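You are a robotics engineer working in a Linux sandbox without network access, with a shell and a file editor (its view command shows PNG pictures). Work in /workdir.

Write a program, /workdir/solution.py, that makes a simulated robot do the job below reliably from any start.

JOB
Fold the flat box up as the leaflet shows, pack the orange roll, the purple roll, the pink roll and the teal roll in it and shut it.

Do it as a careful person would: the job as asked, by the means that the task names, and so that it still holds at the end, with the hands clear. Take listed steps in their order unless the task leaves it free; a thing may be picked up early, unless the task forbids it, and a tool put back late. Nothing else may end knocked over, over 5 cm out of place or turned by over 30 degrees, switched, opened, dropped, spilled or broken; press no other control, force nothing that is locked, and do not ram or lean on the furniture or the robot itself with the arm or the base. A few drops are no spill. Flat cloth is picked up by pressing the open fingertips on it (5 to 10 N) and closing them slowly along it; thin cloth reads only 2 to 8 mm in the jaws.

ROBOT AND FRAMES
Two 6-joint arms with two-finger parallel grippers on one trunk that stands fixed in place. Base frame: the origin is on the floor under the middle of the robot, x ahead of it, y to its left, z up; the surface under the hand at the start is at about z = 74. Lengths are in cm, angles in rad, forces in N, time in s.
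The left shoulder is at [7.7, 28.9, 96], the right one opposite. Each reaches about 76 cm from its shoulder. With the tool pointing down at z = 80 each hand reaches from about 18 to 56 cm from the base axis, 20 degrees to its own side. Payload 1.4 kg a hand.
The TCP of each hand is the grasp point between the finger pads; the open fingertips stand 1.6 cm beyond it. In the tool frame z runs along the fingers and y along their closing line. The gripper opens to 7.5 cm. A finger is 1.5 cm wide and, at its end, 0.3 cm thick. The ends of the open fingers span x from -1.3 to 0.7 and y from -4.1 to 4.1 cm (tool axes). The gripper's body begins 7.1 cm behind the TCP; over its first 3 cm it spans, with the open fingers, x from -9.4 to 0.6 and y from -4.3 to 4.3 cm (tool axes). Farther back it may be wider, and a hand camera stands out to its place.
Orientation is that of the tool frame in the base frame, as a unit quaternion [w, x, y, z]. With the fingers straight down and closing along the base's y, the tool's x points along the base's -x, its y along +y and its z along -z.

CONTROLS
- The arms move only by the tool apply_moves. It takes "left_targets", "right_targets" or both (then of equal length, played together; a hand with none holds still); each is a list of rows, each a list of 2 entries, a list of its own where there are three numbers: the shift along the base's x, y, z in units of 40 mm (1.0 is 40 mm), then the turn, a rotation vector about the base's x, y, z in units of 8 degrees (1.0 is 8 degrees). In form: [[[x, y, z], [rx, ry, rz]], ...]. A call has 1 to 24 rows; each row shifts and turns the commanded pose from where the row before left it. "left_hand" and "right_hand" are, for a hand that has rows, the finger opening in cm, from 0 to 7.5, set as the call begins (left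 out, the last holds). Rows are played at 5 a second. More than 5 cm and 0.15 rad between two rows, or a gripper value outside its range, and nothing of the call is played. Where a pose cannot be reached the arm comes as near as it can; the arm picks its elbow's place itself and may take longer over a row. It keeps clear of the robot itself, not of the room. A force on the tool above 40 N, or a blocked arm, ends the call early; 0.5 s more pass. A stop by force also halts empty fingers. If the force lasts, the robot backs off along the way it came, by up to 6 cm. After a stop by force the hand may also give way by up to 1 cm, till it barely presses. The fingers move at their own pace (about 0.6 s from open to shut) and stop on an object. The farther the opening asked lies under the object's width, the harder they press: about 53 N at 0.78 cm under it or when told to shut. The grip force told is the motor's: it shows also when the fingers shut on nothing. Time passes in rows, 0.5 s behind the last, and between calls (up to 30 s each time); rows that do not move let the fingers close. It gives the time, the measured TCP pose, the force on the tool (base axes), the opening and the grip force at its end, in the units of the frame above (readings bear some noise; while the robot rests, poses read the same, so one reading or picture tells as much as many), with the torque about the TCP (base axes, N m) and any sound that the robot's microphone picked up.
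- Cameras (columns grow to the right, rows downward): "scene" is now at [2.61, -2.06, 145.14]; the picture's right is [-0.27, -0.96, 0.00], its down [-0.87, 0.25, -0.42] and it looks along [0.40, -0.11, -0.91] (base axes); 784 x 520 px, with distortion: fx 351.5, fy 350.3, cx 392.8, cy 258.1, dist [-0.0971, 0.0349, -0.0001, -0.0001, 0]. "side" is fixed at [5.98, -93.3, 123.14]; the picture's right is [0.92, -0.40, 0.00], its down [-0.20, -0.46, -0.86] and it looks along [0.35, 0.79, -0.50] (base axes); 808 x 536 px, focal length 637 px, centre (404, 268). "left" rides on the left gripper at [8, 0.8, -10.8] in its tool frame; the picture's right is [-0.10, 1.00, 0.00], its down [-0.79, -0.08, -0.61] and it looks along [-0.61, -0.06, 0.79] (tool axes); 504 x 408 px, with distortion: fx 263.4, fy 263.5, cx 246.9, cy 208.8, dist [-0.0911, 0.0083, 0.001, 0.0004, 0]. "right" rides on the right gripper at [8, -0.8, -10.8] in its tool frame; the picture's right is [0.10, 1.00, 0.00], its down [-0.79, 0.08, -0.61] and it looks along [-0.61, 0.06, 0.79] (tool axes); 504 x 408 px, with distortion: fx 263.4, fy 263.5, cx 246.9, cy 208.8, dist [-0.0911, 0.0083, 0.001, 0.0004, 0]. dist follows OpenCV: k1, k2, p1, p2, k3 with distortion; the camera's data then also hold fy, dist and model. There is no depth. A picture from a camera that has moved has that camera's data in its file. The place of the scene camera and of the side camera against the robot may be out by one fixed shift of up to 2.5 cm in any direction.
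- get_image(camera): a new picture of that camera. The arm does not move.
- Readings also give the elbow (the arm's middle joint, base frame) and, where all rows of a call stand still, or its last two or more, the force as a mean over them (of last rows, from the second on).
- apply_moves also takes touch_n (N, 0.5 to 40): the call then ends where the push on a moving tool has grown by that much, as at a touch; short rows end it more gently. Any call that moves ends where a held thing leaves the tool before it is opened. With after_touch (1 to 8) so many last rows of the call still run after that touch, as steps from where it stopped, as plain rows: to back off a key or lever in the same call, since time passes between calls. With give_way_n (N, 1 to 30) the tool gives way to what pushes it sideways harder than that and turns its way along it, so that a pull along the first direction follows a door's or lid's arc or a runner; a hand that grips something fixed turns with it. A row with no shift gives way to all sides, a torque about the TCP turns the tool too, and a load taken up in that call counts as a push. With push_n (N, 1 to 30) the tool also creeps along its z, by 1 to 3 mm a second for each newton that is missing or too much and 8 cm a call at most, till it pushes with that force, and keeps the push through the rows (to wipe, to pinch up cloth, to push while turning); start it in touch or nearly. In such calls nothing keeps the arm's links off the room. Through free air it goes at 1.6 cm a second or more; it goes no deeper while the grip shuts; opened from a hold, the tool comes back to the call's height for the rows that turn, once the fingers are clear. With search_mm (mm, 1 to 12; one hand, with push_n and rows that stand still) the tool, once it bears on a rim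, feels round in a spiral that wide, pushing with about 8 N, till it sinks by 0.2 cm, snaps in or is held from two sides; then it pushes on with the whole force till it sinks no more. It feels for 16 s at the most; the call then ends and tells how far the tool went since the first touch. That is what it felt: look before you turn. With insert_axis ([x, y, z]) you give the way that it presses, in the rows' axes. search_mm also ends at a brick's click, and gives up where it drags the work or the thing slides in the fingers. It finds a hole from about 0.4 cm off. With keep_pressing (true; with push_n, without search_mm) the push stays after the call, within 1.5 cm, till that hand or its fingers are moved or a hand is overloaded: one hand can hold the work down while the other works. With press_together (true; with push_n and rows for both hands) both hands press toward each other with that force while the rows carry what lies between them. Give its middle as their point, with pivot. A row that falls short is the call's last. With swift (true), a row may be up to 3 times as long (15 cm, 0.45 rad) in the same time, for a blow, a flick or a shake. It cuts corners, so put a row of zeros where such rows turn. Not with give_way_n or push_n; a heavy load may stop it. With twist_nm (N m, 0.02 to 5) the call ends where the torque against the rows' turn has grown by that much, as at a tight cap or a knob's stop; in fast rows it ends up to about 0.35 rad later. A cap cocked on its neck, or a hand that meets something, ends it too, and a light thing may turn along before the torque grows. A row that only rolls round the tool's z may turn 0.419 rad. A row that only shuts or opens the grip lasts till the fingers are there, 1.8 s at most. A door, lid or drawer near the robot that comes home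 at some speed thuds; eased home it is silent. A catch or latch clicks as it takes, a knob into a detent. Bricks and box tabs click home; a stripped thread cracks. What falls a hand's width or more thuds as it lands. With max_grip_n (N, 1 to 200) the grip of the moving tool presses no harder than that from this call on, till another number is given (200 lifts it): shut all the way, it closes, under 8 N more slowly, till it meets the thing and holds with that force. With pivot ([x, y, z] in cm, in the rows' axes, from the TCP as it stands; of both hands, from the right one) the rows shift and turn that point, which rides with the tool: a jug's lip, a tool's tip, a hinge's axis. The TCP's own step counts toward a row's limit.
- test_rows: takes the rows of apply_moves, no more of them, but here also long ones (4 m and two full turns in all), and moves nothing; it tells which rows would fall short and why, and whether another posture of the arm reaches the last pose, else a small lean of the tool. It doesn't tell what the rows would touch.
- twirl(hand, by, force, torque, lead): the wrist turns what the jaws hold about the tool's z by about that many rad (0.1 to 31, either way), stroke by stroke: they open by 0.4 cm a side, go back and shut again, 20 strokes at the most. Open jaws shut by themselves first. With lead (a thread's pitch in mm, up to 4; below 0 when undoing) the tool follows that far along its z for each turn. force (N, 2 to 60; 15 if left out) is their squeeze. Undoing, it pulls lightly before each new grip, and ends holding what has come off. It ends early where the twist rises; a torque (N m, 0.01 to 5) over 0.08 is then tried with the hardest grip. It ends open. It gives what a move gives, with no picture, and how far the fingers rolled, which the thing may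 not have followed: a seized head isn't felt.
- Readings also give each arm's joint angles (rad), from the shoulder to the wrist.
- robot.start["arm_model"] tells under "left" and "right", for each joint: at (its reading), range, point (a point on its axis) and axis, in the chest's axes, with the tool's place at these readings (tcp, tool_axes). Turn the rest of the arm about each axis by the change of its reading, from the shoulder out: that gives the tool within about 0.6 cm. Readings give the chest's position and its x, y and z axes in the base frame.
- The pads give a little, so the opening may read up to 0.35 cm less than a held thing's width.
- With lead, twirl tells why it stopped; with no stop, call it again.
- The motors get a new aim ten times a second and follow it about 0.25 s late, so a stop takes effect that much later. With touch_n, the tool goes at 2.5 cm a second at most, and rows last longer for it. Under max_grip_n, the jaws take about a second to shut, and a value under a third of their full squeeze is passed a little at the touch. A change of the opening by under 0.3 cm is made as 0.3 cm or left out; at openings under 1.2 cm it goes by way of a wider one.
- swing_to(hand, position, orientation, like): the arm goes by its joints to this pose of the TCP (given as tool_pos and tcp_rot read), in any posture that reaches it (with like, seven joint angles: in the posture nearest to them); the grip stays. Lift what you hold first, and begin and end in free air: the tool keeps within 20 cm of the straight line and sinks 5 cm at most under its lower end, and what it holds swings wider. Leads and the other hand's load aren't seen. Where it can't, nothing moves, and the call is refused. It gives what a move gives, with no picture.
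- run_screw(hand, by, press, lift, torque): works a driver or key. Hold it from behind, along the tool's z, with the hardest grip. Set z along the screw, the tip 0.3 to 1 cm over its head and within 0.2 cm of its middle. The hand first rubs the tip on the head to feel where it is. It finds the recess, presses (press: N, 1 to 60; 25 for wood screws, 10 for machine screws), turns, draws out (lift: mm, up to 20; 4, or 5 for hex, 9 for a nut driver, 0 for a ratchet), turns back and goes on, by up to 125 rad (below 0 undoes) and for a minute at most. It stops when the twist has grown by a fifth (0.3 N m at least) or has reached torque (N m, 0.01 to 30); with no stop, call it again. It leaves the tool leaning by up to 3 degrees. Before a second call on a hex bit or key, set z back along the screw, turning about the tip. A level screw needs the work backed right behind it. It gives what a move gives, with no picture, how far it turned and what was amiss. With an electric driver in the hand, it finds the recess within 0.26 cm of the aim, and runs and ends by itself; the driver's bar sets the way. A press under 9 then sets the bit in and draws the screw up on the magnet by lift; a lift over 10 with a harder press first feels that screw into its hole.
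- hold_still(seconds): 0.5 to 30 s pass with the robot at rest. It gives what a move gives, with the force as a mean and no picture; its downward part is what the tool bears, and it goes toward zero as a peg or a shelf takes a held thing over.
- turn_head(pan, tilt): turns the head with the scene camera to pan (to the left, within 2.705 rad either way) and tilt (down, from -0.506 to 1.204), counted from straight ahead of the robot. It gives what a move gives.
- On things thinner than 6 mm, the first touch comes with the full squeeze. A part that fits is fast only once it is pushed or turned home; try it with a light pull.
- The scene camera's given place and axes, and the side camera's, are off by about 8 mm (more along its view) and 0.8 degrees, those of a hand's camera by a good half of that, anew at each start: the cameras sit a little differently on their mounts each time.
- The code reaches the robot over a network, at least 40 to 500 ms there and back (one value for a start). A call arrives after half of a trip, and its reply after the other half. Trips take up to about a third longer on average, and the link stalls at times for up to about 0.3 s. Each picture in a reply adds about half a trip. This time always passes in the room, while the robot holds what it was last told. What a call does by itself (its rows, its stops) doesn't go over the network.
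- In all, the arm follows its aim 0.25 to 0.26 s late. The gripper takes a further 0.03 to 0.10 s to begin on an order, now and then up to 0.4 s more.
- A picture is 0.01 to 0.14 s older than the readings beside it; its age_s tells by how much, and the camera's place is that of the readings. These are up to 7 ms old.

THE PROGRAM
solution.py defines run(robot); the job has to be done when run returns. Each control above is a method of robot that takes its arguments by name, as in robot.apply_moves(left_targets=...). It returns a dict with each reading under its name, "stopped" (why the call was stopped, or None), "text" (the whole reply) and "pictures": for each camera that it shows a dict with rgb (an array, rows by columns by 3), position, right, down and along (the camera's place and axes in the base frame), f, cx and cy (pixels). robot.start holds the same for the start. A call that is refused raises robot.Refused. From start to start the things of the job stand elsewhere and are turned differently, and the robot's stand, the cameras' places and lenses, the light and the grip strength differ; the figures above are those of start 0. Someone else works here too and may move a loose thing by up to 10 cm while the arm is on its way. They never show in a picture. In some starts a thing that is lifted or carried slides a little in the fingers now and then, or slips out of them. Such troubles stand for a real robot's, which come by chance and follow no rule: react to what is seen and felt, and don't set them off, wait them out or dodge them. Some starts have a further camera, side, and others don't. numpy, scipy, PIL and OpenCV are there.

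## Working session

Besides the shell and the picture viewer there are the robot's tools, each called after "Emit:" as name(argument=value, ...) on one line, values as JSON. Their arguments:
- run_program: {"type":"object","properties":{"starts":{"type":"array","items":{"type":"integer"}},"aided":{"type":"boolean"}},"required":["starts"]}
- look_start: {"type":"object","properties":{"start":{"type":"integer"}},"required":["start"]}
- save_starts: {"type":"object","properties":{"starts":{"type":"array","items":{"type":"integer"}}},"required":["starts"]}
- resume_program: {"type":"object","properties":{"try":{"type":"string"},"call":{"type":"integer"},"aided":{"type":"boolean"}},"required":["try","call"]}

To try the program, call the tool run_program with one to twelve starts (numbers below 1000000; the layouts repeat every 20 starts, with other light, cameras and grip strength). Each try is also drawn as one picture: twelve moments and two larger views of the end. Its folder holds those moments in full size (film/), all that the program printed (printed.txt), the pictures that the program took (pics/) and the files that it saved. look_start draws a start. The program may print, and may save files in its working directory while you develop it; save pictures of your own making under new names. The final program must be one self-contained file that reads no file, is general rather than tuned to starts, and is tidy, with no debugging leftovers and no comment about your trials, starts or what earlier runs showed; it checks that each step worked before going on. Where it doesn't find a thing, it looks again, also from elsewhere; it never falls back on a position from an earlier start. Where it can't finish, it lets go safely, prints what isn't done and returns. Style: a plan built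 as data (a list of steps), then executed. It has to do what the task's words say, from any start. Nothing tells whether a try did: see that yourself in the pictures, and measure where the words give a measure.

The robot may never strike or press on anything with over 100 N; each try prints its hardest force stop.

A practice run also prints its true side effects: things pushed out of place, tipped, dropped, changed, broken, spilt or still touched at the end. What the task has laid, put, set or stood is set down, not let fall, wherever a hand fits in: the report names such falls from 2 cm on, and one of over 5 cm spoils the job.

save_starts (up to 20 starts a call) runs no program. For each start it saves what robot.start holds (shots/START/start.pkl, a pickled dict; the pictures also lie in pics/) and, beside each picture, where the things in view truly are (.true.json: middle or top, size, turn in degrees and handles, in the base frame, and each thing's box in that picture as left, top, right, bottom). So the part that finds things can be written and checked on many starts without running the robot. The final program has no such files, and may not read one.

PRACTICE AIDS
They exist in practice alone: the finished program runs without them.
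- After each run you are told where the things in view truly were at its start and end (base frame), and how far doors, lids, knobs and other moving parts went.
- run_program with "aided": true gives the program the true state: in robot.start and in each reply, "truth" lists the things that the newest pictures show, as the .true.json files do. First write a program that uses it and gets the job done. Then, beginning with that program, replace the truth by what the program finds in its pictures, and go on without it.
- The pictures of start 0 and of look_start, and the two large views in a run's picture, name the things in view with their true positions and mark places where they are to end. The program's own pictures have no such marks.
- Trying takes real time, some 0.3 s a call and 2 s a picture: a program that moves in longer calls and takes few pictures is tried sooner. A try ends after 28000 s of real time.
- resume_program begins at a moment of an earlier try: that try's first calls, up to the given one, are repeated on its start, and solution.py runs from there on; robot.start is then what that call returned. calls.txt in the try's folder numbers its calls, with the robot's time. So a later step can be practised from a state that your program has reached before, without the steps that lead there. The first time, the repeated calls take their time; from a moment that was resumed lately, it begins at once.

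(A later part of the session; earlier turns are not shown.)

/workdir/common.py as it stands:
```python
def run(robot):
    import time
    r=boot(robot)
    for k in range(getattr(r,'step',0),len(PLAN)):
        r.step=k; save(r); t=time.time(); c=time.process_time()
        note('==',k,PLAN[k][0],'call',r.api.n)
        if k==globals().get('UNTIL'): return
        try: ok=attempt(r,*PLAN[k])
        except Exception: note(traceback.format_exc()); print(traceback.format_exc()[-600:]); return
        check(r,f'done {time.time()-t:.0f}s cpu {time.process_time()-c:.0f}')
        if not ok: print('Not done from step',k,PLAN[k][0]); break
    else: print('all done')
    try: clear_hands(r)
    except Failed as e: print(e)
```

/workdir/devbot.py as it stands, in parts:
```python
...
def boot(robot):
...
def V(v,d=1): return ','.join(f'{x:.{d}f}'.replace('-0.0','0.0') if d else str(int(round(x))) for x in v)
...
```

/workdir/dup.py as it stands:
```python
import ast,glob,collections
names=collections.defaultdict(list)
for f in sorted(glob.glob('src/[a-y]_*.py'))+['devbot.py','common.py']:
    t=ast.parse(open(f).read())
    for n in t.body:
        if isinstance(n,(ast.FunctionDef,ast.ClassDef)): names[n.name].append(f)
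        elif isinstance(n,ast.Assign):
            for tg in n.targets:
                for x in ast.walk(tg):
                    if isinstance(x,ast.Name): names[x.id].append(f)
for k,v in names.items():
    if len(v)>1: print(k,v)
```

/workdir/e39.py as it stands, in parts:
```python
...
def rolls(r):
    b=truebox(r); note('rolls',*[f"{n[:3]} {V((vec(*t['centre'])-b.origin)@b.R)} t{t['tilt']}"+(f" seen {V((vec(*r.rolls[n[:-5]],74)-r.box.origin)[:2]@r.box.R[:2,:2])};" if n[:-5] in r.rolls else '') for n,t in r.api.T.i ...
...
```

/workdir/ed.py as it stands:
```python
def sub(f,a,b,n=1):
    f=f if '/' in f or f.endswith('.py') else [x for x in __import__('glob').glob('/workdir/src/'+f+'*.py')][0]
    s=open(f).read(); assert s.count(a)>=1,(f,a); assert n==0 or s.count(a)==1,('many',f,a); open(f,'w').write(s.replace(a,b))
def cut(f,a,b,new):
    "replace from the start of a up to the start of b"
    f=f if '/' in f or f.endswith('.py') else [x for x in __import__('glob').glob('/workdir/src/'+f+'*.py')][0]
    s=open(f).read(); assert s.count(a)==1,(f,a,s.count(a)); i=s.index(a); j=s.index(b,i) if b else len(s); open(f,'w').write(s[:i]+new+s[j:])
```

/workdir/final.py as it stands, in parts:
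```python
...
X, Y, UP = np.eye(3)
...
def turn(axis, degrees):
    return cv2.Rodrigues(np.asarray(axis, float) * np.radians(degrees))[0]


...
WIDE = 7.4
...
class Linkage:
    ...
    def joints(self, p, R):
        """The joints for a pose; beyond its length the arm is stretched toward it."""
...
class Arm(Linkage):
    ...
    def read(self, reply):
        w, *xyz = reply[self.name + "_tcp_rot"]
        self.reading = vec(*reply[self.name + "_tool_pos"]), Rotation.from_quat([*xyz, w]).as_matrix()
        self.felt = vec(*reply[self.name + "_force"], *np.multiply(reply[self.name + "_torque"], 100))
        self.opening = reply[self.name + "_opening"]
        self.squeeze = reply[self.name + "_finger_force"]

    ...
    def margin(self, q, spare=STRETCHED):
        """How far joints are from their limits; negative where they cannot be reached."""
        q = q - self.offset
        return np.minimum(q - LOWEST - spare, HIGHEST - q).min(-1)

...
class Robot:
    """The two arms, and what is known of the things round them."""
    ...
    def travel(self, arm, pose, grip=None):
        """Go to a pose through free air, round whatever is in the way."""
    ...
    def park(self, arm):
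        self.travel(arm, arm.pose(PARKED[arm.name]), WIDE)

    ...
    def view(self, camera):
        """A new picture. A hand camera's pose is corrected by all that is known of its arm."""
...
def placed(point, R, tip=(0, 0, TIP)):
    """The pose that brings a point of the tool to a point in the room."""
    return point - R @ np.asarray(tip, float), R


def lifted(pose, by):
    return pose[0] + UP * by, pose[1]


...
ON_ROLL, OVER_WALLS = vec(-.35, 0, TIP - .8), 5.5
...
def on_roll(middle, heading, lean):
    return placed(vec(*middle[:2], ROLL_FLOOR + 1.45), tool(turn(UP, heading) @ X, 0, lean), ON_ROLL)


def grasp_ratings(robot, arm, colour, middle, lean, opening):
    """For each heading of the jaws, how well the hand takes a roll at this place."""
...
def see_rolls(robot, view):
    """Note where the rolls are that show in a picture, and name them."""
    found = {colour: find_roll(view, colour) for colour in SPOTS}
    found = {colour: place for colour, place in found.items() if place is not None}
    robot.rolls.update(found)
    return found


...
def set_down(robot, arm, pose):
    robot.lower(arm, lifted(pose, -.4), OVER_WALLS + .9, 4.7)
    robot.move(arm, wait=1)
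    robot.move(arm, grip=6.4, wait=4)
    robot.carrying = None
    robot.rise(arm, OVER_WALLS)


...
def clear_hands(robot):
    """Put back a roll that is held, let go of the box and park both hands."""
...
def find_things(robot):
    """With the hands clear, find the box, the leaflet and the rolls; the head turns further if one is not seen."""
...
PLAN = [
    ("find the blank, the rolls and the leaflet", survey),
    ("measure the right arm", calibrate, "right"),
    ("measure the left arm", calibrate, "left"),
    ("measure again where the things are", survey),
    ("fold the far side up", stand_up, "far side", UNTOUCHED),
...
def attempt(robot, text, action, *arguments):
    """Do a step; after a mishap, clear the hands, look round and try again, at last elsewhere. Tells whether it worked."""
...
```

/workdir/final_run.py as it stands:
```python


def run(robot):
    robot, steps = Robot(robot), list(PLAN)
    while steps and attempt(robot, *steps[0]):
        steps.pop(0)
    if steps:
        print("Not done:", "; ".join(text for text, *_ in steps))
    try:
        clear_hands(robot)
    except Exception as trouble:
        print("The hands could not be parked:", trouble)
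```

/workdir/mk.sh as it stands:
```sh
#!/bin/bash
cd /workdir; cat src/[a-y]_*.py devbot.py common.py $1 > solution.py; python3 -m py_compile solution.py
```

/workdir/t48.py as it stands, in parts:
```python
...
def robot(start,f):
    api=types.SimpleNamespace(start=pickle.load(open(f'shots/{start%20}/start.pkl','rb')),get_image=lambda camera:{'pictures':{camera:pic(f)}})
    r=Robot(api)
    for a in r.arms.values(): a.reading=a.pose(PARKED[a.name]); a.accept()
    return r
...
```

```bash
cd /workdir && export OMP_NUM_THREADS=1 OPENBLAS_NUM_THREADS=1 && cat > e54.py <<'EOF'
RESUME=""
def truth(r,c): return f'{c}({V(np.array(r.api.T[c+" roll"]["centre"]))})'
def run(robot):
    r=boot(robot); attempt(r,*PLAN[0]); attempt(r,*PLAN[1]); arm=r.arms['right']; r.park(r.arms['left'])
    for c,late in (('purple',True),('orange',True),('teal',False)):
        try:
            k,lean,h=max((g.max()-abs(l)/35,l,15*g.argmax()) for l in range(-35,36,7) for g in [grasp_ratings(r,arm,c,r.rolls[c],l,WIDE)])
            r.travel(arm,lifted(on_roll(r.rolls[c],h,lean),OVER_WALLS),WIDE); see_rolls(r,r.view('right')); before=truth(r,c)
            pose=on_roll(r.rolls[c],h,lean); r.move(arm,grip=0,squeeze=20,wait=6); mv=r.move; ops=[]
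            def move(a,*p,**k):
                o=mv(a,*p,**k)
                if k.get('grip')==3.2: ops.append(round(a.opening,1))
                return o
            def lower(*a):
                Robot.lower(r,*a); ops.append('F%.0f'%arm.felt[2]); r.carrying=arm,pose
            r.move=move
            if late: r.lower=lower
            else: r.carrying=arm,pose
            try: set_down(r,arm,pose)
            finally: del r.move; r.__dict__.pop('lower',0)
            r.view('right'); print(lean,before,'>',truth(r,c),ops,'open %.1f'%arm.opening)
        except Failed as e:
            print(c,e); find_things(r); print(truth(r,c),r.carrying)
    clear_hands(r)
EOF
python3 build.py && cp final.py old/final_v3.py && bash mk.sh e54.py
```

```text
undefined set()
2747 lines; longest 144
```

Emit:
run_program(starts=[0,8,13,16], aided=true)

```text
start 0: the program crashed; ended at 174 s after 54 calls; force stops 0; side effects: label roll is still touched; label roll does not stay where it was left; picture: runs/124_start0/film.png
truly, at the start (base frame, cm): flat box middle [30.7, -24.7, 74.1], turned -175.0 degrees; orange roll middle [35.7, 11.8, 75.5], turned -140.0 degrees; flat box inside top [30.7, -24.9, 74.3], turned -175.0 degrees; purple roll middle [35.7, 3.2, 75.5], turned -105.0 degrees; pink roll middle [44.3, 11.8, 75.5], turned -70.0 degrees; teal roll middle [44.3, 3.2, 75.5], turned -35.0 degrees; label roll tray middle [40.0, 7.5, 74.6], turned -90.0 degrees; flat box front wall middle [29.7, -14.1, 74.1], turned to -0.0 degrees (shut 90.0, open 0.0); flat box wall top middle [29.5, -11.9, 74.1], turned to 0.0 degrees (shut 90.0, open 0.0); flat box inner wall middle [29.3, -9.6, 74.1], turned to 0.0 degrees (shut 90.0, open 0.0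); flat box right front ear middle [19.7, -14.9, 74.1], turned to 0.0 degrees (shut 90.0, open 0.0); flat box right side middle [20.6, -25.6, 74.1], turned to 0.0 degrees (shut 90.0, open 0.0); flat box left front ear middle [39.8, -13.1, 74.1], turned to 0.0 degrees (shut 90.0, open 0.0); flat box left side middle [40.8, -23.8, 74.1], turned to 0.0 degrees (shut 90.0, open 0.0); flat box back wall middle [31.7, -35.3, 74.1], turned to -0.0 degrees (shut 90.0, open 0.0); flat box right back ear middle [21.6, -36.1, 74.1], turned to 0.0 degrees (shut 90.0, open 0.0)
truly, at the end (base frame, cm): flat box middle [30.7, -24.7, 74.1], turned -175.0 degrees; orange roll middle [21.8, -55.5, 99.8], turned 3.0 degrees; flat box inside top [30.7, -24.9, 74.3], turned -175.0 degrees; purple roll middle [35.3, 3.3, 75.5], turned -104.0 degrees; pink roll middle [42.4, 9.5, 75.5], turned -69.0 degrees; teal roll middle [44.3, 3.2, 75.5], turned -35.0 degrees; flat box right lid wing middle [23.4, -46.5, 74.1], turned to 0.0 degrees (shut 90.0, open 0.0); flat box lid flap middle [33.4, -55.0, 74.1], turned to 0.0 degrees (shut 90.0, open 0.0); flat box lid middle [32.6, -45.4, 74.1], turned to 0.0 degrees (shut 90.0, open 0.0); door lever middle [8.9, 57.2, 102.1], turned to -0.0 degrees (shut 0.0, open 40.0); flat box right back ear middle [21.6, -36.1, 74.1], turned to 0.0 degrees (shut 90.0, open 0.0); flat box back wall middle [31.7, -35.3, 74.1], turned to -0.0 degrees (shut 90.0, open 0.0); flat box left lid wing middle [41.7, -44.8, 74.1], turned to 0.0 degrees (shut 90.0, open 0.0); flat box right side middle [20.6, -25.6, 74.1], turned to 0.0 degrees (shut 90.0, open 0.0); flat box left back ear middle [41.7, -34.3, 74.1], turned to 0.0 degrees (shut 90.0, open 0.0);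 label roll tray middle [40.0, 7.6, 74.6], turned -90.0 degrees
truly, parts that move: flat box front wall turns from 90 (shut) to 0 (open) degrees: -0 at the start, -0 to -0 on the way, -0 at the end; flat box wall top turns from 90 (shut) to 0 (open) degrees: 0 at the start, 0 to 0 on the way, 0 at the end; flat box inner wall turns from 90 (shut) to 0 (open) degrees: 0 at the start, 0 to 0 on the way, 0 at the end; flat box right front ear turns from 90 (shut) to 0 (open) degrees: 0 at the start, 0 to 0 on the way, 0 at the end; flat box right side turns from 90 (shut) to 0 (open) degrees: 0 at the start, 0 to 0 on the way, 0 at the end; flat box left front ear turns from 90 (shut) to 0 (open) degrees: 0 at the start, 0 to 0 on the way, 0 at the end; flat box left side turns from 90 (shut) to 0 (open) degrees: 0 at the start, 0 to 0 on the way, 0 at the end; flat box back wall turns from 90 (shut) to 0 (open) degrees: -0 at the start, -0 to -0 on the way, -0 at the end
0 purple(35.7,3.2,75.5) > purple(35.3,3.3,75.5) ['F6', 3.2] open 7.4
orange the right arm cannot reach there
Traceback (most recent call last):
  File "solution.py", line 2895, in run
    try: set_down(r,arm,pose)
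         ~~~~~~~~^^^^^^^^^^^^
  File "solution.py", line 1934, in set_down
    draw_out(robot, arm, pose)
    ~~~~~~~~^^^^^^^^^^^^^^^^^^
  File "solution.py", line 1963, in draw_out
    robot.move(arm, *(placed(tip - .2 * UP, turn(axis, angle) @ R) for angle in (0, 18, -18, 0)), step=.6, grip=0)
    ~~~~~~~~~~^^^^^^^^^^^^^^^^^^^^^^^^^^^^^^^^^^^^^^^^^^^^^^^^^^^^^^^^^^^^^^^^^^^^^^^^^^^^^^^^^^^^^^^^^^^^^^^^^^^^
  File "solution.py", line 2887, in move
    o=mv(a,*p,**k)
  File "solution.py", line 864, in move
    return self.play({arm.name: path}, None if grip is None else {arm.name: grip},
           ~~~~~~~~~^^^^^^^^^^^^^^^^^^^^^^^^^^^^^^^^^^^^^^^^^^^^^^^^^^^^^^^^^^^^^^
  File "solution.py", line 809, in play
    raise Failed(f"the {name} arm cannot reach there")
<run_path>.Failed: the right arm cannot reach there

During handling of the above exception, another exception occurred:

Traceback (most recent call last):
  File "solution.py", line 2899, in run
    print(c,e); find_things(r); print(truth(r,c),r.carrying)
                ~~~~~~~~~~~^^^
  File "solution.py", line 2540, in find_things
    raise Failed(missing)
<run_path>.Failed: the orange roll cannot be seen

start 8: the program ran to its end; ended at 150 s after 53 calls; force stops 0; side effects: none; picture: runs/124_start8/film.png
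truly, at the start (base frame, cm): flat box middle [42.6, -22.8, 74.1], turned -175.0 degrees; orange roll middle [34.6, 7.6, 75.5], turned -133.0 degrees; flat box inside top [42.7, -22.9, 74.3], turned -175.0 degrees; purple roll middle [35.7, -0.9, 75.5], turned -98.0 degrees; pink roll middle [43.1, 8.7, 75.5], turned -63.0 degrees; teal roll middle [44.2, 0.1, 75.5], turned -28.0 degrees; flat box right side middle [32.6, -23.6, 74.1], turned to 0.0 degrees (shut 90.0, open 0.0); flat box right front ear middle [31.7, -12.8, 74.1], turned to 0.0 degrees (shut 90.0, open 0.0); door lever middle [8.9, 52.2, 102.1], turned to -0.0 degrees (shut 0.0, open 40.0); flat box right back ear middle [33.4, -34.1, 74.1], turned to 0.0 degrees (shut 90.0, open 0.0); flat box front wall middle [41.8, -12.2, 74.1], turned to -0.0 degrees (shut 90.0, open 0.0); flat box back wall middle [43.5, -33.3, 74.1], turned to -0.0 degrees (shut 90.0, open 0.0); flat box wall top middle [41.6, -9.9, 74.1], turned to 0.0 degrees (shut 90.0, open 0.0); flat box inner wall middle [41.4, -7.6, 74.1], turned to 0.0 degrees (shut 90.0, open 0.0); flat box left side middle [52.7, -21.9, 74.1], turned to 0.0 degrees (shut 90.0, open 0.0); flat box right lid wing middle [35.2, -44.4, 74.1], turned to 0.0 degrees (shut 90.0, open 0.0)
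truly, at the end (base frame, cm): flat box middle [42.6, -22.8, 74.1], turned -175.0 degrees; orange roll middle [34.6, 7.6, 75.5], turned -133.0 degrees; flat box inside top [42.7, -22.9, 74.3], turned -175.0 degrees; purple roll middle [35.7, -0.9, 75.5], turned -98.0 degrees; pink roll middle [43.2, 8.7, 75.5], turned -63.0 degrees; teal roll middle [44.2, 0.2, 75.5], turned -28.0 degrees; door lever middle [8.9, 52.2, 102.1], turned to -0.0 degrees (shut 0.0, open 40.0); flat box right lid wing middle [35.2, -44.4, 74.1], turned to 0.0 degrees (shut 90.0, open 0.0); flat box right back ear middle [33.4, -34.1, 74.1], turned to 0.0 degrees (shut 90.0, open 0.0); flat box lid flap middle [45.1, -53.0, 74.1], turned to 0.0 degrees (shut 90.0, open 0.0); flat box lid middle [44.3, -43.4, 74.1], turned to 0.0 degrees (shut 90.0, open 0.0); flat box back wall middle [43.5, -33.3, 74.1], turned to -0.0 degrees (shut 90.0, open 0.0); flat box right side middle [32.6, -23.6, 74.1], turned to 0.0 degrees (shut 90.0, open 0.0); label roll tray middle [39.4, 3.9, 74.6], turned -83.0 degrees; flat box left lid wing middle [53.5, -42.9, 74.1], turned to 0.0 degrees (shut 90.0, open 0.0)
truly, parts that move: flat box right side turns from 90 (shut) to 0 (open) degrees: 0 at the start, 0 to 0 on the way, 0 at the end; flat box right front ear turns from 90 (shut) to 0 (open) degrees: 0 at the start, 0 to 0 on the way, 0 at the end; door lever turns from 0 (shut) to 40 (open) degrees: -0 at the start, -0 to -0 on the way, -0 at the end; flat box right back ear turns from 90 (shut) to 0 (open) degrees: 0 at the start, 0 to 0 on the way, 0 at the end; flat box front wall turns from 90 (shut) to 0 (open) degrees: -0 at the start, -0 to -0 on the way, -0 at the end; flat box back wall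 turns from 90 (shut) to 0 (open) degrees: -0 at the start, -0 to -0 on the way, -0 at the end; flat box wall top turns from 90 (shut) to 0 (open) degrees: 0 at the start, 0 to 0 on the way, 0 at the end; flat box inner wall turns from 90 (shut) to 0 (open) degrees: 0 at the start, 0 to 0 on the way, 0 at the end
0 purple(35.7,-0.9,75.5) > purple(35.7,-0.9,75.5) ['F7', 3.2] open 7.4
0 orange(34.6,7.6,75.5) > orange(34.6,7.6,75.5) ['F7', 3.2] open 7.4
teal the roll slipped
teal(44.2,0.2,75.5) None

start 13: the program ran to its end; ended at 154 s after 53 calls; force stops 0; side effects: none; picture: runs/124_start13/film.png
truly, at the start (base frame, cm): flat box middle [35.3, -24.7, 74.1], turned 177.0 degrees; orange roll middle [39.6, 6.5, 75.5], turned -134.0 degrees; flat box inside top [35.3, -24.9, 74.3], turned 177.0 degrees; purple roll middle [40.5, -2.1, 75.5], turned -99.0 degrees; pink roll middle [48.1, 7.4, 75.5], turned -64.0 degrees; teal roll middle [49.1, -1.1, 75.5], turned -29.0 degrees; door lever middle [13.9, 52.2, 102.1], turned to -0.0 degrees (shut 0.0, open 40.0); flat box front wall middle [35.9, -14.1, 74.1], turned to -0.0 degrees (shut 90.0, open 0.0); flat box wall top middle [36.1, -11.8, 74.1], turned to 0.0 degrees (shut 90.0, open 0.0); flat box right side middle [25.2, -24.2, 74.1], turned to -0.0 degrees (shut 90.0, open 0.0); flat box right front ear middle [25.9, -13.5, 74.1], turned to 0.0 degrees (shut 90.0, open 0.0); flat box inner wall middle [36.2, -9.6, 74.1], turned to 0.0 degrees (shut 90.0, open 0.0); flat box left side middle [45.4, -25.3, 74.1], turned to 0.0 degrees (shut 90.0, open 0.0); flat box left front ear middle [46.0, -14.6, 74.1], turned to 0.0 degrees (shut 90.0, open 0.0); flat box back wall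 middle [34.8, -35.4, 74.1], turned to -0.0 degrees (shut 90.0, open 0.0); flat box right back ear middle [24.7, -34.7, 74.1], turned to 0.0 degrees (shut 90.0, open 0.0)
truly, at the end (base frame, cm): flat box middle [35.3, -24.7, 74.1], turned 177.0 degrees; orange roll middle [39.7, 6.5, 75.5], turned -133.0 degrees; flat box inside top [35.3, -24.9, 74.3], turned 177.0 degrees; purple roll middle [40.5, -2.2, 75.5], turned -99.0 degrees; pink roll middle [48.2, 7.4, 75.5], turned -64.0 degrees; teal roll middle [49.1, -1.1, 75.5], turned -29.0 degrees; door lever middle [13.9, 52.2, 102.1], turned to -0.0 degrees (shut 0.0, open 40.0); flat box right lid wing middle [25.0, -45.2, 74.1], turned to 0.0 degrees (shut 90.0, open 0.0); flat box lid flap middle [33.7, -55.1, 74.1], turned to 0.0 degrees (shut 90.0, open 0.0); flat box lid middle [34.2, -45.4, 74.1], turned to 0.0 degrees (shut 90.0, open 0.0); flat box right back ear middle [24.7, -34.7, 74.1], turned to 0.0 degrees (shut 90.0, open 0.0); flat box back wall middle [34.8, -35.4, 74.1], turned to -0.0 degrees (shut 90.0, open 0.0); flat box left lid wing middle [43.4, -46.2, 74.1], turned to 0.0 degrees (shut 90.0, open 0.0); flat box left back ear middle [44.8, -35.8, 74.1], turned to 0.0 degrees (shut 90.0, open 0.0); flat box right side middle [25.2, -24.2, 74.1], turned to -0.0 degrees (shut 90.0, open 0.0); label roll tray middle [44.4, 2.7, 74.6], turned -84.0 degrees
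truly, parts that move: door lever turns from 0 (shut) to 40 (open) degrees: -0 at the start, -0 to -0 on the way, -0 at the end; flat box front wall turns from 90 (shut) to 0 (open) degrees: -0 at the start, -0 to -0 on the way, -0 at the end; flat box wall top turns from 90 (shut) to 0 (open) degrees: 0 at the start, 0 to 0 on the way, 0 at the end; flat box right side turns from 90 (shut) to 0 (open) degrees: -0 at the start, -0 to -0 on the way, -0 at the end; flat box right front ear turns from 90 (shut) to 0 (open) degrees: 0 at the start, 0 to 0 on the way, 0 at the end; flat box inner wall turns from 90 (shut) to 0 (open) degrees: 0 at the start, 0 to 0 on the way, 0 at the end; flat box left side turns from 90 (shut) to 0 (open) degrees: 0 at the start, 0 to 0 on the way, 0 at the end; flat box left front ear turns from 90 (shut) to 0 (open) degrees: 0 at the start, 0 to 0 on the way, 0 at the end
0 purple(40.5,-2.1,75.5) > purple(40.5,-2.2,75.5) ['F6', 3.2] open 7.4
0 orange(39.6,6.5,75.5) > orange(39.7,6.5,75.5) ['F7', 3.2] open 7.4
teal the roll slipped
teal(49.1,-1.1,75.5) None

start 16: the program ran to its end; ended at 134 s after 54 calls; force stops 0; side effects: none; picture: runs/124_start16/film.png
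truly, at the start (base frame, cm): flat box middle [33.8, -32.7, 74.1], turned -175.0 degrees; orange roll middle [35.7, 11.8, 75.5], turned -140.0 degrees; flat box inside top [33.9, -32.8, 74.3], turned -175.0 degrees; purple roll middle [35.7, 3.2, 75.5], turned -105.0 degrees; pink roll middle [44.3, 11.8, 75.5], turned -70.0 degrees; teal roll middle [44.3, 3.2, 75.5], turned -35.0 degrees; flat box front wall middle [32.8, -22.1, 74.1], turned to -0.0 degrees (shut 90.0, open 0.0); flat box left front ear middle [42.9, -21.0, 74.1], turned to 0.0 degrees (shut 90.0, open 0.0); flat box wall top middle [32.6, -19.8, 74.1], turned to 0.0 degrees (shut 90.0, open 0.0); flat box inner wall middle [32.4, -17.6, 74.1], turned to 0.0 degrees (shut 90.0, open 0.0); flat box left side middle [43.9, -31.7, 74.1], turned to 0.0 degrees (shut 90.0, open 0.0); door lever middle [8.9, 57.2, 102.1], turned to -0.0 degrees (shut 0.0, open 40.0); flat box right front ear middle [22.8, -22.9, 74.1], turned to 0.0 degrees (shut 90.0, open 0.0); flat box right side middle [23.8, -33.6, 74.1], turned to 0.0 degrees (shut 90.0, open 0.0); flat box back wall middle [34.8, -43.3, 74.1], turned to -0.0 degrees (shut 90.0, open 0.0); flat box left back ear middle [44.9, -42.2, 74.1], turned to 0.0 degrees (shut 90.0, open 0.0)
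truly, at the end (base frame, cm): flat box middle [33.8, -32.7, 74.1], turned -175.0 degrees; orange roll middle [35.7, 11.8, 75.5], turned -140.0 degrees; flat box inside top [33.9, -32.8, 74.3], turned -175.0 degrees; purple roll middle [35.7, 3.2, 75.5], turned -105.0 degrees; pink roll middle [44.3, 11.8, 75.5], turned -70.0 degrees; teal roll middle [44.3, 3.2, 75.5], turned -35.0 degrees; flat box right lid wing middle [26.7, -54.4, 74.1], turned to 0.0 degrees (shut 90.0, open 0.0); flat box right back ear middle [24.8, -44.1, 74.1], turned to 0.0 degrees (shut 90.0, open 0.0); flat box lid middle [35.8, -53.3, 74.1], turned to 0.0 degrees (shut 90.0, open 0.0); flat box back wall middle [34.8, -43.3, 74.1], turned to -0.0 degrees (shut 90.0, open 0.0); flat box lid flap middle [36.7, -62.9, 74.1], turned to 0.0 degrees (shut 90.0, open 0.0); door lever middle [8.9, 57.2, 102.1], turned to -0.0 degrees (shut 0.0, open 40.0); flat box right side middle [23.8, -33.6, 74.1], turned to 0.0 degrees (shut 90.0, open 0.0); flat box left lid wing middle [44.9, -52.7, 74.1], turned to 0.0 degrees (shut 90.0, open 0.0); flat box left back ear middle [44.9, -42.2, 74.1], turned to 0.0 degrees (shut 90.0, open 0.0); label roll tray middle [40.0, 7.5, 74.6], turned -90.0 degrees
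truly, parts that move: flat box front wall turns from 90 (shut) to 0 (open) degrees: -0 at the start, -0 to -0 on the way, -0 at the end; flat box left front ear turns from 90 (shut) to 0 (open) degrees: 0 at the start, 0 to 0 on the way, 0 at the end; flat box wall top turns from 90 (shut) to 0 (open) degrees: 0 at the start, 0 to 0 on the way, 0 at the end; flat box inner wall turns from 90 (shut) to 0 (open) degrees: 0 at the start, 0 to 0 on the way, 0 at the end; flat box left side turns from 90 (shut) to 0 (open) degrees: 0 at the start, 0 to 0 on the way, 0 at the end; door lever turns from 0 (shut) to 40 (open) degrees: -0 at the start, -0 to -0 on the way, -0 at the end; flat box right front ear turns from 90 (shut) to 0 (open) degrees: 0 at the start, 0 to 0 on the way, 0 at the end; flat box right side turns from 90 (shut) to 0 (open) degrees: 0 at the start, 0 to 0 on the way, 0 at the end
0 purple(35.7,3.2,75.5) > purple(35.7,3.2,75.5) ['F6', 3.2] open 7.4
7 orange(35.7,11.8,75.5) > orange(35.7,11.8,75.5) ['F4', 3.2] open 7.4
teal the roll slipped
teal(44.3,3.2,75.5) None
```

```bash
cd /workdir && export OMP_NUM_THREADS=1 OPENBLAS_NUM_THREADS=1 && python3 - <<'EOF'
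from ed import *
sub('g_pack','''        robot.move(arm, *(placed(tip - .2 * UP, turn(axis, angle) @ R) for angle in (0, 18, -18, 0)), step=.6, grip=0)
''','''        tilted = [placed(tip - .2 * UP, turn(axis, angle) @ R) for angle in (0, 18, -18, 0)]
        robot.move(arm, *(each for each in tilted if arm.margin(arm.joints(*each), 0) > 0), step=.6, grip=0)
''')
s=open('e54.py').read()
s=s.replace("(('purple',True),('orange',True),('teal',False))","(('purple',True),('orange',True),('teal',True))")
s=s.replace("Robot.lower(r,*a); ops","Robot.lower(r,*a); deep and r.move(arm,lifted(pose,-1.2),step=.4,wait=2); ops").replace("r.park(r.arms['left'])","r.park(r.arms['left']); deep=abs(r.box.place[0]-30.7)+abs(r.box.place[1]+24.7)>2.5")
s=s.replace("print(c,e); find_things(r); print(truth(r,c),r.carrying)","print(c,e); break")
open('e54.py','w').write(s)
EOF
python3 build.py && cp final.py old/final_v3.py && bash mk.sh e54.py
```

```text
undefined set()
2748 lines; longest 144
```

Emit:
run_program(starts=[0,8,13], aided=true)

```text
start 0: the program ran to its end; ended at 211 s after 66 calls; force stops 0; side effects: none; picture: runs/125_start0/film.png
truly, at the start (base frame, cm): flat box middle [30.7, -24.7, 74.1], turned -175.0 degrees; orange roll middle [35.7, 11.8, 75.5], turned -140.0 degrees; flat box inside top [30.7, -24.9, 74.3], turned -175.0 degrees; purple roll middle [35.7, 3.2, 75.5], turned -105.0 degrees; pink roll middle [44.3, 11.8, 75.5], turned -70.0 degrees; teal roll middle [44.3, 3.2, 75.5], turned -35.0 degrees; label roll tray middle [40.0, 7.5, 74.6], turned -90.0 degrees; flat box front wall middle [29.7, -14.1, 74.1], turned to -0.0 degrees (shut 90.0, open 0.0); flat box wall top middle [29.5, -11.9, 74.1], turned to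 0.0 degrees (shut 90.0, open 0.0); flat box inner wall middle [29.3, -9.6, 74.1], turned to 0.0 degrees (shut 90.0, open 0.0); flat box right front ear middle [19.7, -14.9, 74.1], turned to 0.0 degrees (shut 90.0, open 0.0); flat box right side middle [20.6, -25.6, 74.1], turned to 0.0 degrees (shut 90.0, open 0.0); flat box left front ear middle [39.8, -13.1, 74.1], turned to 0.0 degrees (shut 90.0, open 0.0); flat box left side middle [40.8, -23.8, 74.1], turned to 0.0 degrees (shut 90.0, open 0.0); flat box back wall middle [31.7, -35.3, 74.1], turned to -0.0 degrees (shut 90.0, open 0.0); flat box right back ear middle [21.6, -36.1, 74.1], turned to 0.0 degrees (shut 90.0, open 0.0)
truly, at the end (base frame, cm): flat box middle [30.7, -24.7, 74.1], turned -175.0 degrees; orange roll middle [35.5, 12.3, 75.5], turned -120.0 degrees; flat box inside top [30.7, -24.9, 74.3], turned -175.0 degrees; purple roll middle [37.0, 4.8, 75.5], turned -103.0 degrees; pink roll middle [44.8, 13.6, 75.5], turned -67.0 degrees; teal roll middle [44.9, 5.4, 75.5], turned -33.0 degrees; flat box right lid wing middle [23.4, -46.5, 74.1], turned to 0.0 degrees (shut 90.0, open 0.0); flat box lid flap middle [33.4, -55.0, 74.1], turned to 0.0 degrees (shut 90.0, open 0.0); flat box lid middle [32.6, -45.4, 74.1], turned to 0.0 degrees (shut 90.0, open 0.0); door lever middle [8.9, 57.2, 102.1], turned to -0.0 degrees (shut 0.0, open 40.0); flat box right back ear middle [21.6, -36.1, 74.1], turned to 0.0 degrees (shut 90.0, open 0.0); flat box back wall middle [31.7, -35.3, 74.1], turned to -0.0 degrees (shut 90.0, open 0.0); flat box left lid wing middle [41.7, -44.8, 74.1], turned to 0.0 degrees (shut 90.0, open 0.0); label roll tray middle [40.8, 9.2, 74.6], turned -87.0 degrees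; flat box right side middle [20.6, -25.6, 74.1], turned to 0.0 degrees (shut 90.0, open 0.0); flat box left back ear middle [41.7, -34.3, 74.1], turned to 0.0 degrees (shut 90.0, open 0.0)
truly, parts that move: flat box front wall turns from 90 (shut) to 0 (open) degrees: -0 at the start, -0 to -0 on the way, -0 at the end; flat box wall top turns from 90 (shut) to 0 (open) degrees: 0 at the start, 0 to 0 on the way, 0 at the end; flat box inner wall turns from 90 (shut) to 0 (open) degrees: 0 at the start, 0 to 0 on the way, 0 at the end; flat box right front ear turns from 90 (shut) to 0 (open) degrees: 0 at the start, 0 to 0 on the way, 0 at the end; flat box right side turns from 90 (shut) to 0 (open) degrees: 0 at the start, 0 to 0 on the way, 0 at the end; flat box left front ear turns from 90 (shut) to 0 (open) degrees: 0 at the start, 0 to 0 on the way, 0 at the end; flat box left side turns from 90 (shut) to 0 (open) degrees: 0 at the start, 0 to 0 on the way, 0 at the end; flat box back wall turns from 90 (shut) to 0 (open) degrees: -0 at the start, -0 to -0 on the way, -0 at the end
0 purple(35.7,3.2,75.5) > purple(36.0,3.4,75.5) ['F7', 3.2] open 7.4
7 orange(35.7,11.8,75.5) > orange(35.5,12.1,75.5) ['F8', 1.6, 1.6, 1.6, 3.2] open 7.3
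0 teal(45.1,4.7,75.5) > teal(44.9,5.4,75.5) ['F6', 3.2] open 7.4

start 8: the program ran to its end; ended at 158 s after 60 calls; force stops 0; side effects: none; picture: runs/125_start8/film.png
truly, at the start (base frame, cm): flat box middle [42.6, -22.8, 74.1], turned -175.0 degrees; orange roll middle [34.6, 7.6, 75.5], turned -133.0 degrees; flat box inside top [42.7, -22.9, 74.3], turned -175.0 degrees; purple roll middle [35.7, -0.9, 75.5], turned -98.0 degrees; pink roll middle [43.1, 8.7, 75.5], turned -63.0 degrees; teal roll middle [44.2, 0.1, 75.5], turned -28.0 degrees; flat box right side middle [32.6, -23.6, 74.1], turned to 0.0 degrees (shut 90.0, open 0.0); flat box right front ear middle [31.7, -12.8, 74.1], turned to 0.0 degrees (shut 90.0, open 0.0); door lever middle [8.9, 52.2, 102.1], turned to -0.0 degrees (shut 0.0, open 40.0); flat box right back ear middle [33.4, -34.1, 74.1], turned to 0.0 degrees (shut 90.0, open 0.0); flat box front wall middle [41.8, -12.2, 74.1], turned to -0.0 degrees (shut 90.0, open 0.0); flat box back wall middle [43.5, -33.3, 74.1], turned to -0.0 degrees (shut 90.0, open 0.0); flat box wall top middle [41.6, -9.9, 74.1], turned to 0.0 degrees (shut 90.0, open 0.0); flat box inner wall middle [41.4, -7.6, 74.1], turned to 0.0 degrees (shut 90.0, open 0.0); flat box left side middle [52.7, -21.9, 74.1], turned to 0.0 degrees (shut 90.0, open 0.0); flat box right lid wing middle [35.2, -44.4, 74.1], turned to 0.0 degrees (shut 90.0, open 0.0)
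truly, at the end (base frame, cm): flat box middle [42.6, -22.8, 74.1], turned -175.0 degrees; orange roll middle [34.7, 7.6, 75.5], turned -133.0 degrees; flat box inside top [42.7, -22.9, 74.3], turned -175.0 degrees; purple roll middle [35.8, -0.9, 75.5], turned -98.0 degrees; pink roll middle [43.2, 8.7, 75.5], turned -63.0 degrees; teal roll middle [44.3, 0.1, 75.5], turned -28.0 degrees; door lever middle [8.9, 52.2, 102.1], turned to -0.0 degrees (shut 0.0, open 40.0); flat box right lid wing middle [35.2, -44.4, 74.1], turned to 0.0 degrees (shut 90.0, open 0.0); flat box right back ear middle [33.4, -34.1, 74.1], turned to 0.0 degrees (shut 90.0, open 0.0); flat box lid flap middle [45.1, -53.0, 74.1], turned to 0.0 degrees (shut 90.0, open 0.0); flat box lid middle [44.3, -43.4, 74.1], turned to 0.0 degrees (shut 90.0, open 0.0); flat box back wall middle [43.5, -33.3, 74.1], turned to -0.0 degrees (shut 90.0, open 0.0); flat box right side middle [32.6, -23.6, 74.1], turned to 0.0 degrees (shut 90.0, open 0.0); label roll tray middle [39.5, 3.9, 74.6], turned -83.0 degrees; flat box left lid wing middle [53.5, -42.9, 74.1], turned to 0.0 degrees (shut 90.0, open 0.0)
truly, parts that move: flat box right side turns from 90 (shut) to 0 (open) degrees: 0 at the start, 0 to 0 on the way, 0 at the end; flat box right front ear turns from 90 (shut) to 0 (open) degrees: 0 at the start, 0 to 0 on the way, 0 at the end; door lever turns from 0 (shut) to 40 (open) degrees: -0 at the start, -0 to -0 on the way, -0 at the end; flat box right back ear turns from 90 (shut) to 0 (open) degrees: 0 at the start, 0 to 0 on the way, 0 at the end; flat box front wall turns from 90 (shut) to 0 (open) degrees: -0 at the start, -0 to -0 on the way, -0 at the end; flat box back wall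 turns from 90 (shut) to 0 (open) degrees: -0 at the start, -0 to -0 on the way, -0 at the end; flat box wall top turns from 90 (shut) to 0 (open) degrees: 0 at the start, 0 to 0 on the way, 0 at the end; flat box inner wall turns from 90 (shut) to 0 (open) degrees: 0 at the start, 0 to 0 on the way, 0 at the end
0 purple(35.7,-0.9,75.5) > purple(35.7,-0.9,75.5) ['F11', 3.2] open 7.4
0 orange(34.6,7.6,75.5) > orange(34.7,7.6,75.5) ['F9', 3.2] open 7.4
0 teal(44.3,0.2,75.5) > teal(44.3,0.1,75.5) ['F9', 3.2] open 7.5

start 13: the program ran to its end; ended at 160 s after 59 calls; force stops 0; side effects: none; picture: runs/125_start13/film.png
truly, at the start (base frame, cm): flat box middle [35.3, -24.7, 74.1], turned 177.0 degrees; orange roll middle [39.6, 6.5, 75.5], turned -134.0 degrees; flat box inside top [35.3, -24.9, 74.3], turned 177.0 degrees; purple roll middle [40.5, -2.1, 75.5], turned -99.0 degrees; pink roll middle [48.1, 7.4, 75.5], turned -64.0 degrees; teal roll middle [49.1, -1.1, 75.5], turned -29.0 degrees; door lever middle [13.9, 52.2, 102.1], turned to -0.0 degrees (shut 0.0, open 40.0); flat box front wall middle [35.9, -14.1, 74.1], turned to -0.0 degrees (shut 90.0, open 0.0); flat box wall top middle [36.1, -11.8, 74.1], turned to 0.0 degrees (shut 90.0, open 0.0); flat box right side middle [25.2, -24.2, 74.1], turned to -0.0 degrees (shut 90.0, open 0.0); flat box right front ear middle [25.9, -13.5, 74.1], turned to 0.0 degrees (shut 90.0, open 0.0); flat box inner wall middle [36.2, -9.6, 74.1], turned to 0.0 degrees (shut 90.0, open 0.0); flat box left side middle [45.4, -25.3, 74.1], turned to 0.0 degrees (shut 90.0, open 0.0); flat box left front ear middle [46.0, -14.6, 74.1], turned to 0.0 degrees (shut 90.0, open 0.0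); flat box back wall middle [34.8, -35.4, 74.1], turned to -0.0 degrees (shut 90.0, open 0.0); flat box right back ear middle [24.7, -34.7, 74.1], turned to 0.0 degrees (shut 90.0, open 0.0)
truly, at the end (base frame, cm): flat box middle [35.3, -24.7, 74.1], turned 177.0 degrees; orange roll middle [39.6, 6.3, 75.5], turned -134.0 degrees; flat box inside top [35.3, -24.9, 74.3], turned 177.0 degrees; purple roll middle [40.6, -2.1, 75.5], turned -98.0 degrees; pink roll middle [48.2, 7.5, 75.5], turned -64.0 degrees; teal roll middle [49.1, -1.0, 75.5], turned -28.0 degrees; door lever middle [13.9, 52.2, 102.1], turned to -0.0 degrees (shut 0.0, open 40.0); flat box right lid wing middle [25.0, -45.2, 74.1], turned to 0.0 degrees (shut 90.0, open 0.0); flat box lid flap middle [33.7, -55.1, 74.1], turned to 0.0 degrees (shut 90.0, open 0.0); flat box lid middle [34.2, -45.4, 74.1], turned to 0.0 degrees (shut 90.0, open 0.0); flat box right back ear middle [24.7, -34.7, 74.1], turned to 0.0 degrees (shut 90.0, open 0.0); flat box back wall middle [34.8, -35.4, 74.1], turned to -0.0 degrees (shut 90.0, open 0.0); flat box left lid wing middle [43.4, -46.2, 74.1], turned to 0.0 degrees (shut 90.0, open 0.0); flat box left back ear middle [44.8, -35.8, 74.1], turned to 0.0 degrees (shut 90.0, open 0.0); flat box right side middle [25.2, -24.2, 74.1], turned to -0.0 degrees (shut 90.0, open 0.0); label roll tray middle [44.4, 2.7, 74.6], turned -84.0 degrees
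truly, parts that move: door lever turns from 0 (shut) to 40 (open) degrees: -0 at the start, -0 to -0 on the way, -0 at the end; flat box front wall turns from 90 (shut) to 0 (open) degrees: -0 at the start, -0 to -0 on the way, -0 at the end; flat box wall top turns from 90 (shut) to 0 (open) degrees: 0 at the start, 0 to 0 on the way, 0 at the end; flat box right side turns from 90 (shut) to 0 (open) degrees: -0 at the start, -0 to -0 on the way, -0 at the end; flat box right front ear turns from 90 (shut) to 0 (open) degrees: 0 at the start, 0 to 0 on the way, 0 at the end; flat box inner wall turns from 90 (shut) to 0 (open) degrees: 0 at the start, 0 to 0 on the way, 0 at the end; flat box left side turns from 90 (shut) to 0 (open) degrees: 0 at the start, 0 to 0 on the way, 0 at the end; flat box left front ear turns from 90 (shut) to 0 (open) degrees: 0 at the start, 0 to 0 on the way, 0 at the end
0 purple(40.5,-2.1,75.5) > purple(40.6,-2.1,75.5) ['F10', 3.2] open 7.4
0 orange(39.6,6.5,75.5) > orange(39.6,6.3,75.5) ['F10', 3.2] open 7.4
7 teal(49.1,-1.1,75.5) > teal(49.1,-1.0,75.5) ['F7', 3.2] open 7.4
```

```bash
export OMP_NUM_THREADS=1 OPENBLAS_NUM_THREADS=1; cd /workdir && python3 build.py && python3 dup.py && cp final.py solution.py && time python3 mock.py 3; cmp final.py solution.py && echo same; cmp final.py old/final_v3.py && echo v3; wc solution.py
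```

```text
undefined set()
2748 lines; longest 144
Robot ['src/c_robot.py', 'devbot.py']
same
v3
  2748  18122 136880 solution.py
real	1m30.029s
user	1m26.419s
sys	0m3.458s
```

```bash
cd /workdir && diff old/final_v2.py old/final_v3.py; cat t48.py; cat mock.py
```

```text
903a904,905
>         if self.lost_roll(arm):
>             raise Failed("the roll slipped")
905a908,910
>     def lost_roll(self, arm):
>         return bool(self.carrying) and arm.opening < ROLL_RADIUS
> 
1919c1924,1928
<     robot.move(arm, grip=6.4, wait=4)
---
>     if robot.lost_roll(arm):        # the shut fingertips may have followed it into its core
>         draw_out(robot, arm, pose)
>     else:
>         robot.move(arm, grip=6.4, wait=4)
>         robot.rise(arm, OVER_WALLS)
1921d1929
<     robot.rise(arm, OVER_WALLS)
1946c1954,1955
<         robot.move(arm, *(placed(tip - .2 * UP, turn(axis, angle) @ R) for angle in (0, 18, -18, 0)), step=.6, grip=0)
---
>         tilted = [placed(tip - .2 * UP, turn(axis, angle) @ R) for angle in (0, 18, -18, 0)]
>         robot.move(arm, *(each for each in tilted if arm.margin(arm.joints(*each), 0) > 0), step=.6, grip=0)
2494c2503,2504
<     robot.rolls = {colour: place for colour, place in robot.rolls.items() if colour in robot.packed}
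---
>     under_lid = robot.box and robot.box.angles["lid"] > SPRUNG_LID
>     robot.rolls = {colour: place for colour, place in robot.rolls.items() if under_lid or colour in robot.packed}
import json,sys,pickle,glob,re,types,numpy as np
from PIL import Image
from t43 import pictures
G={}; exec(''.join(open(f).read() for f in sorted(glob.glob('/workdir/src/[a-y]_*.py'))),G); globals().update({k:v for k,v in G.items() if k!='__builtins__'})
G.update(trace=lambda *a:0,note=lambda *a:0,check=lambda *a:0,looked=lambda r,c,f,t:print('  fit',f.agree,f.count,[round(x[0]) for x in t]))
def pic(f): j=json.load(open(f[:-3]+'json')); j['rgb']=np.array(Image.open(f).convert('RGB')); return j
def robot(start,f):
    api=types.SimpleNamespace(start=pickle.load(open(f'shots/{start%20}/start.pkl','rb')),get_image=lambda camera:{'pictures':{camera:pic(f)}})
    r=Robot(api)
    for a in r.arms.values(): a.reading=a.pose(PARKED[a.name]); a.accept()
    return r
if __name__=='__main__':
    P=pictures('121_start117')
    for k in P:
        if 0: j=pic(P[k]); print(k,np.round(j['position'],1),np.round(j['along'],2))
    for k in (184,186,188,190):
        r=robot(117,P[k]); r.box=Box((38,-19,0)).folded({'far side':70}); v=r.view('scene'); print(k,find_box(v,r.box).place)
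        try: see_box(r,v); print(r.box.place)
        except Failed as e: print(e)
    P=pictures('121_start118')
    for k in (1170,1178,1188,1234):
        r=robot(118,P[k]); r.arms['left'].opening=5.2; r.carrying=r.arms['left'],None; r.box=Box((38.2,-13.1,-2),{**{n:90 for n in NAMES[1:]},**RAISED}); v=r.view('left'); print(k,len(card_edges(v,r.box)[0]))
        try: r.look('left',view=v); print(r.box.place)
        except Failed as e: print(e)
"""Dry run without physics or pictures. usage: mock.py start [call]"""
import sys,pickle,json,glob,os,copy,types,numpy as np,cv2
from scipy.spatial.transform import Rotation as Rt
G={'__name__':'sol'}; exec(compile(open('/workdir/solution.py').read(),'solution.py','exec'),G)
def frames():
    f=sys._getframe()
    while f: yield f; f=f.f_back
def inside(n): return next((f for f in frames() if f.f_code.co_name==n),None)
LEAF={0:(60.5,-21,-6),1:(64.5,-30.5,14),2:(60,-29.5,14),3:(67.5,-12,10),4:(59,-20,0),5:(52.5,-15,14),6:(58.5,-25.5,2),7:(55,-24.5,-2),8:(60,-30,4),9:(64,-18,8)}
class Refused(Exception): pass
class Mock:
    Refused=Refused
    def __init__(s,i):
        s.start=st=pickle.load(open(f'/workdir/shots/{i}/start.pkl','rb')); s.T=T={}
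        for f in glob.glob(f'/workdir/shots/{i}/pics/*.true.json'):
            for t in json.load(open(f))['things']: T[t['name']]=t
        st['truth']=[]; s.o={k:copy.deepcopy(v) for k,v in st.items() if k not in('pictures','truth','arm_model')}; s.o['text']=''
        s.rolls={n[:-5]:np.array(t['centre'][:2]) for n,t in T.items() if n.endswith(' roll')}
    def reply(s):
        r=G.get('CUR'); f=inside('land'); s.o['heard']='click, click' if inside('press_home') else None
        for h,a in r.arms.items():
            p,R=a.pose(a.aim); s.o[h+'_tool_pos']=list(p); s.o[h+'_tcp_rot']=list(np.roll(Rt.from_matrix(R).as_quat(),1)); s.o[h+"_force"]=[0,0,8 if f and f.f_locals.get('height',1)<.1 else 0]; s.o[h+'_torque']=[0,0,0]
        s.o['time_s']+=1; s.o['stopped']=None; return dict(s.o)
    def apply_moves(s,**k):
        for h in('left','right'):
            if h+'_hand' in k: assert h+'_targets' in k; s.o[h+'_opening']=k[h+'_hand'] or (5.2 if inside('carry') and not inside('bring') else .9 if inside('tow') or inside('roll_front') and not inside('brace') else .2)
            f=inside('fold')
            if f and h+'_targets' in k and 'opening' in f.f_locals and not inside('lift_thumb'): s.o[h+'_opening']=f.f_locals['opening']-f.f_locals['squash']; s.o[h+'_finger_force']=5
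            assert len(k.get(h+'_targets',[]))<=24 and np.isfinite(np.array(k.get(h+'_targets',[0]))).all()
        f=inside('set_down')
        if f and inside('carry'): s.rolls[inside('carry').f_locals['colour']]=(f.f_locals['pose'][0]+f.f_locals['pose'][1]@G['ON_ROLL'])[:2]
        return s.reply()
    def swing_to(s,**k): return s.reply()
    hold_still=turn_head=swing_to
i=int(sys.argv[1]); m=Mock(i); tb=m.T['flat box']; rng=np.random.default_rng(int(os.environ.get('SEED',0)))
def look(r,camera,ranges=None,slid=.6,guesses=None,view=None):
    if inside('tow') and slid==2: m.rolls.update(r.rolls)
    r.box=r.box or G['Box']((*tb['centre'][:2],(tb['yaw']+360)%360-180))
    if inside('stand_up') and ranges and inside('stand_up').f_locals['name'].endswith('side'): r.box=r.box.folded({n:min(r.box.angles[n],82) for n in ranges})
    if camera!='scene' and not inside('calibrate'): r.box=G['Box'](r.box.place+rng.normal(0,1,3)*[.1,.1,.4]*(5 if inside('slide') else 1),r.box.angles)
G['Robot'].look=look; G['Robot'].view=lambda r,c:None; G['find_box']=lambda v,k:True; G['roll_pose']=lambda *a:None; G['find_roll']=lambda v,c,*a:None if a else m.rolls[c]
TR=np.mean(list(m.rolls.values()),0); L=LEAF.get(i,(TR[0]+20,TR[1]-33,5)); G['find_leaflet']=lambda v:(np.array([*L[:2],74.]),-G['turn'](G['UP'],L[2])@G['X'])
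os.makedirs(f'/tmp/mock{i}',exist_ok=True); os.chdir(f'/tmp/mock{i}'); G['MOCK']=True; [os.remove(f) for f in glob.glob('*.txt')]
if len(sys.argv)>2:
    H=pickle.load(open(glob.glob(f'/workdir/runs/{G["RESUME"]}*/state.pkl')[0],'rb')); t=[t for t,v in H.items() if pickle.loads(v)['n']==int(sys.argv[2])][0]
    m.start['time_s']=m.o['time_s']=t
if 'boot' not in G:
    _i=G['Robot'].__init__
    def init(r,api): G['CUR']=r; _i(r,api)
    G['Robot'].__init__=init
G['run'](m)
```

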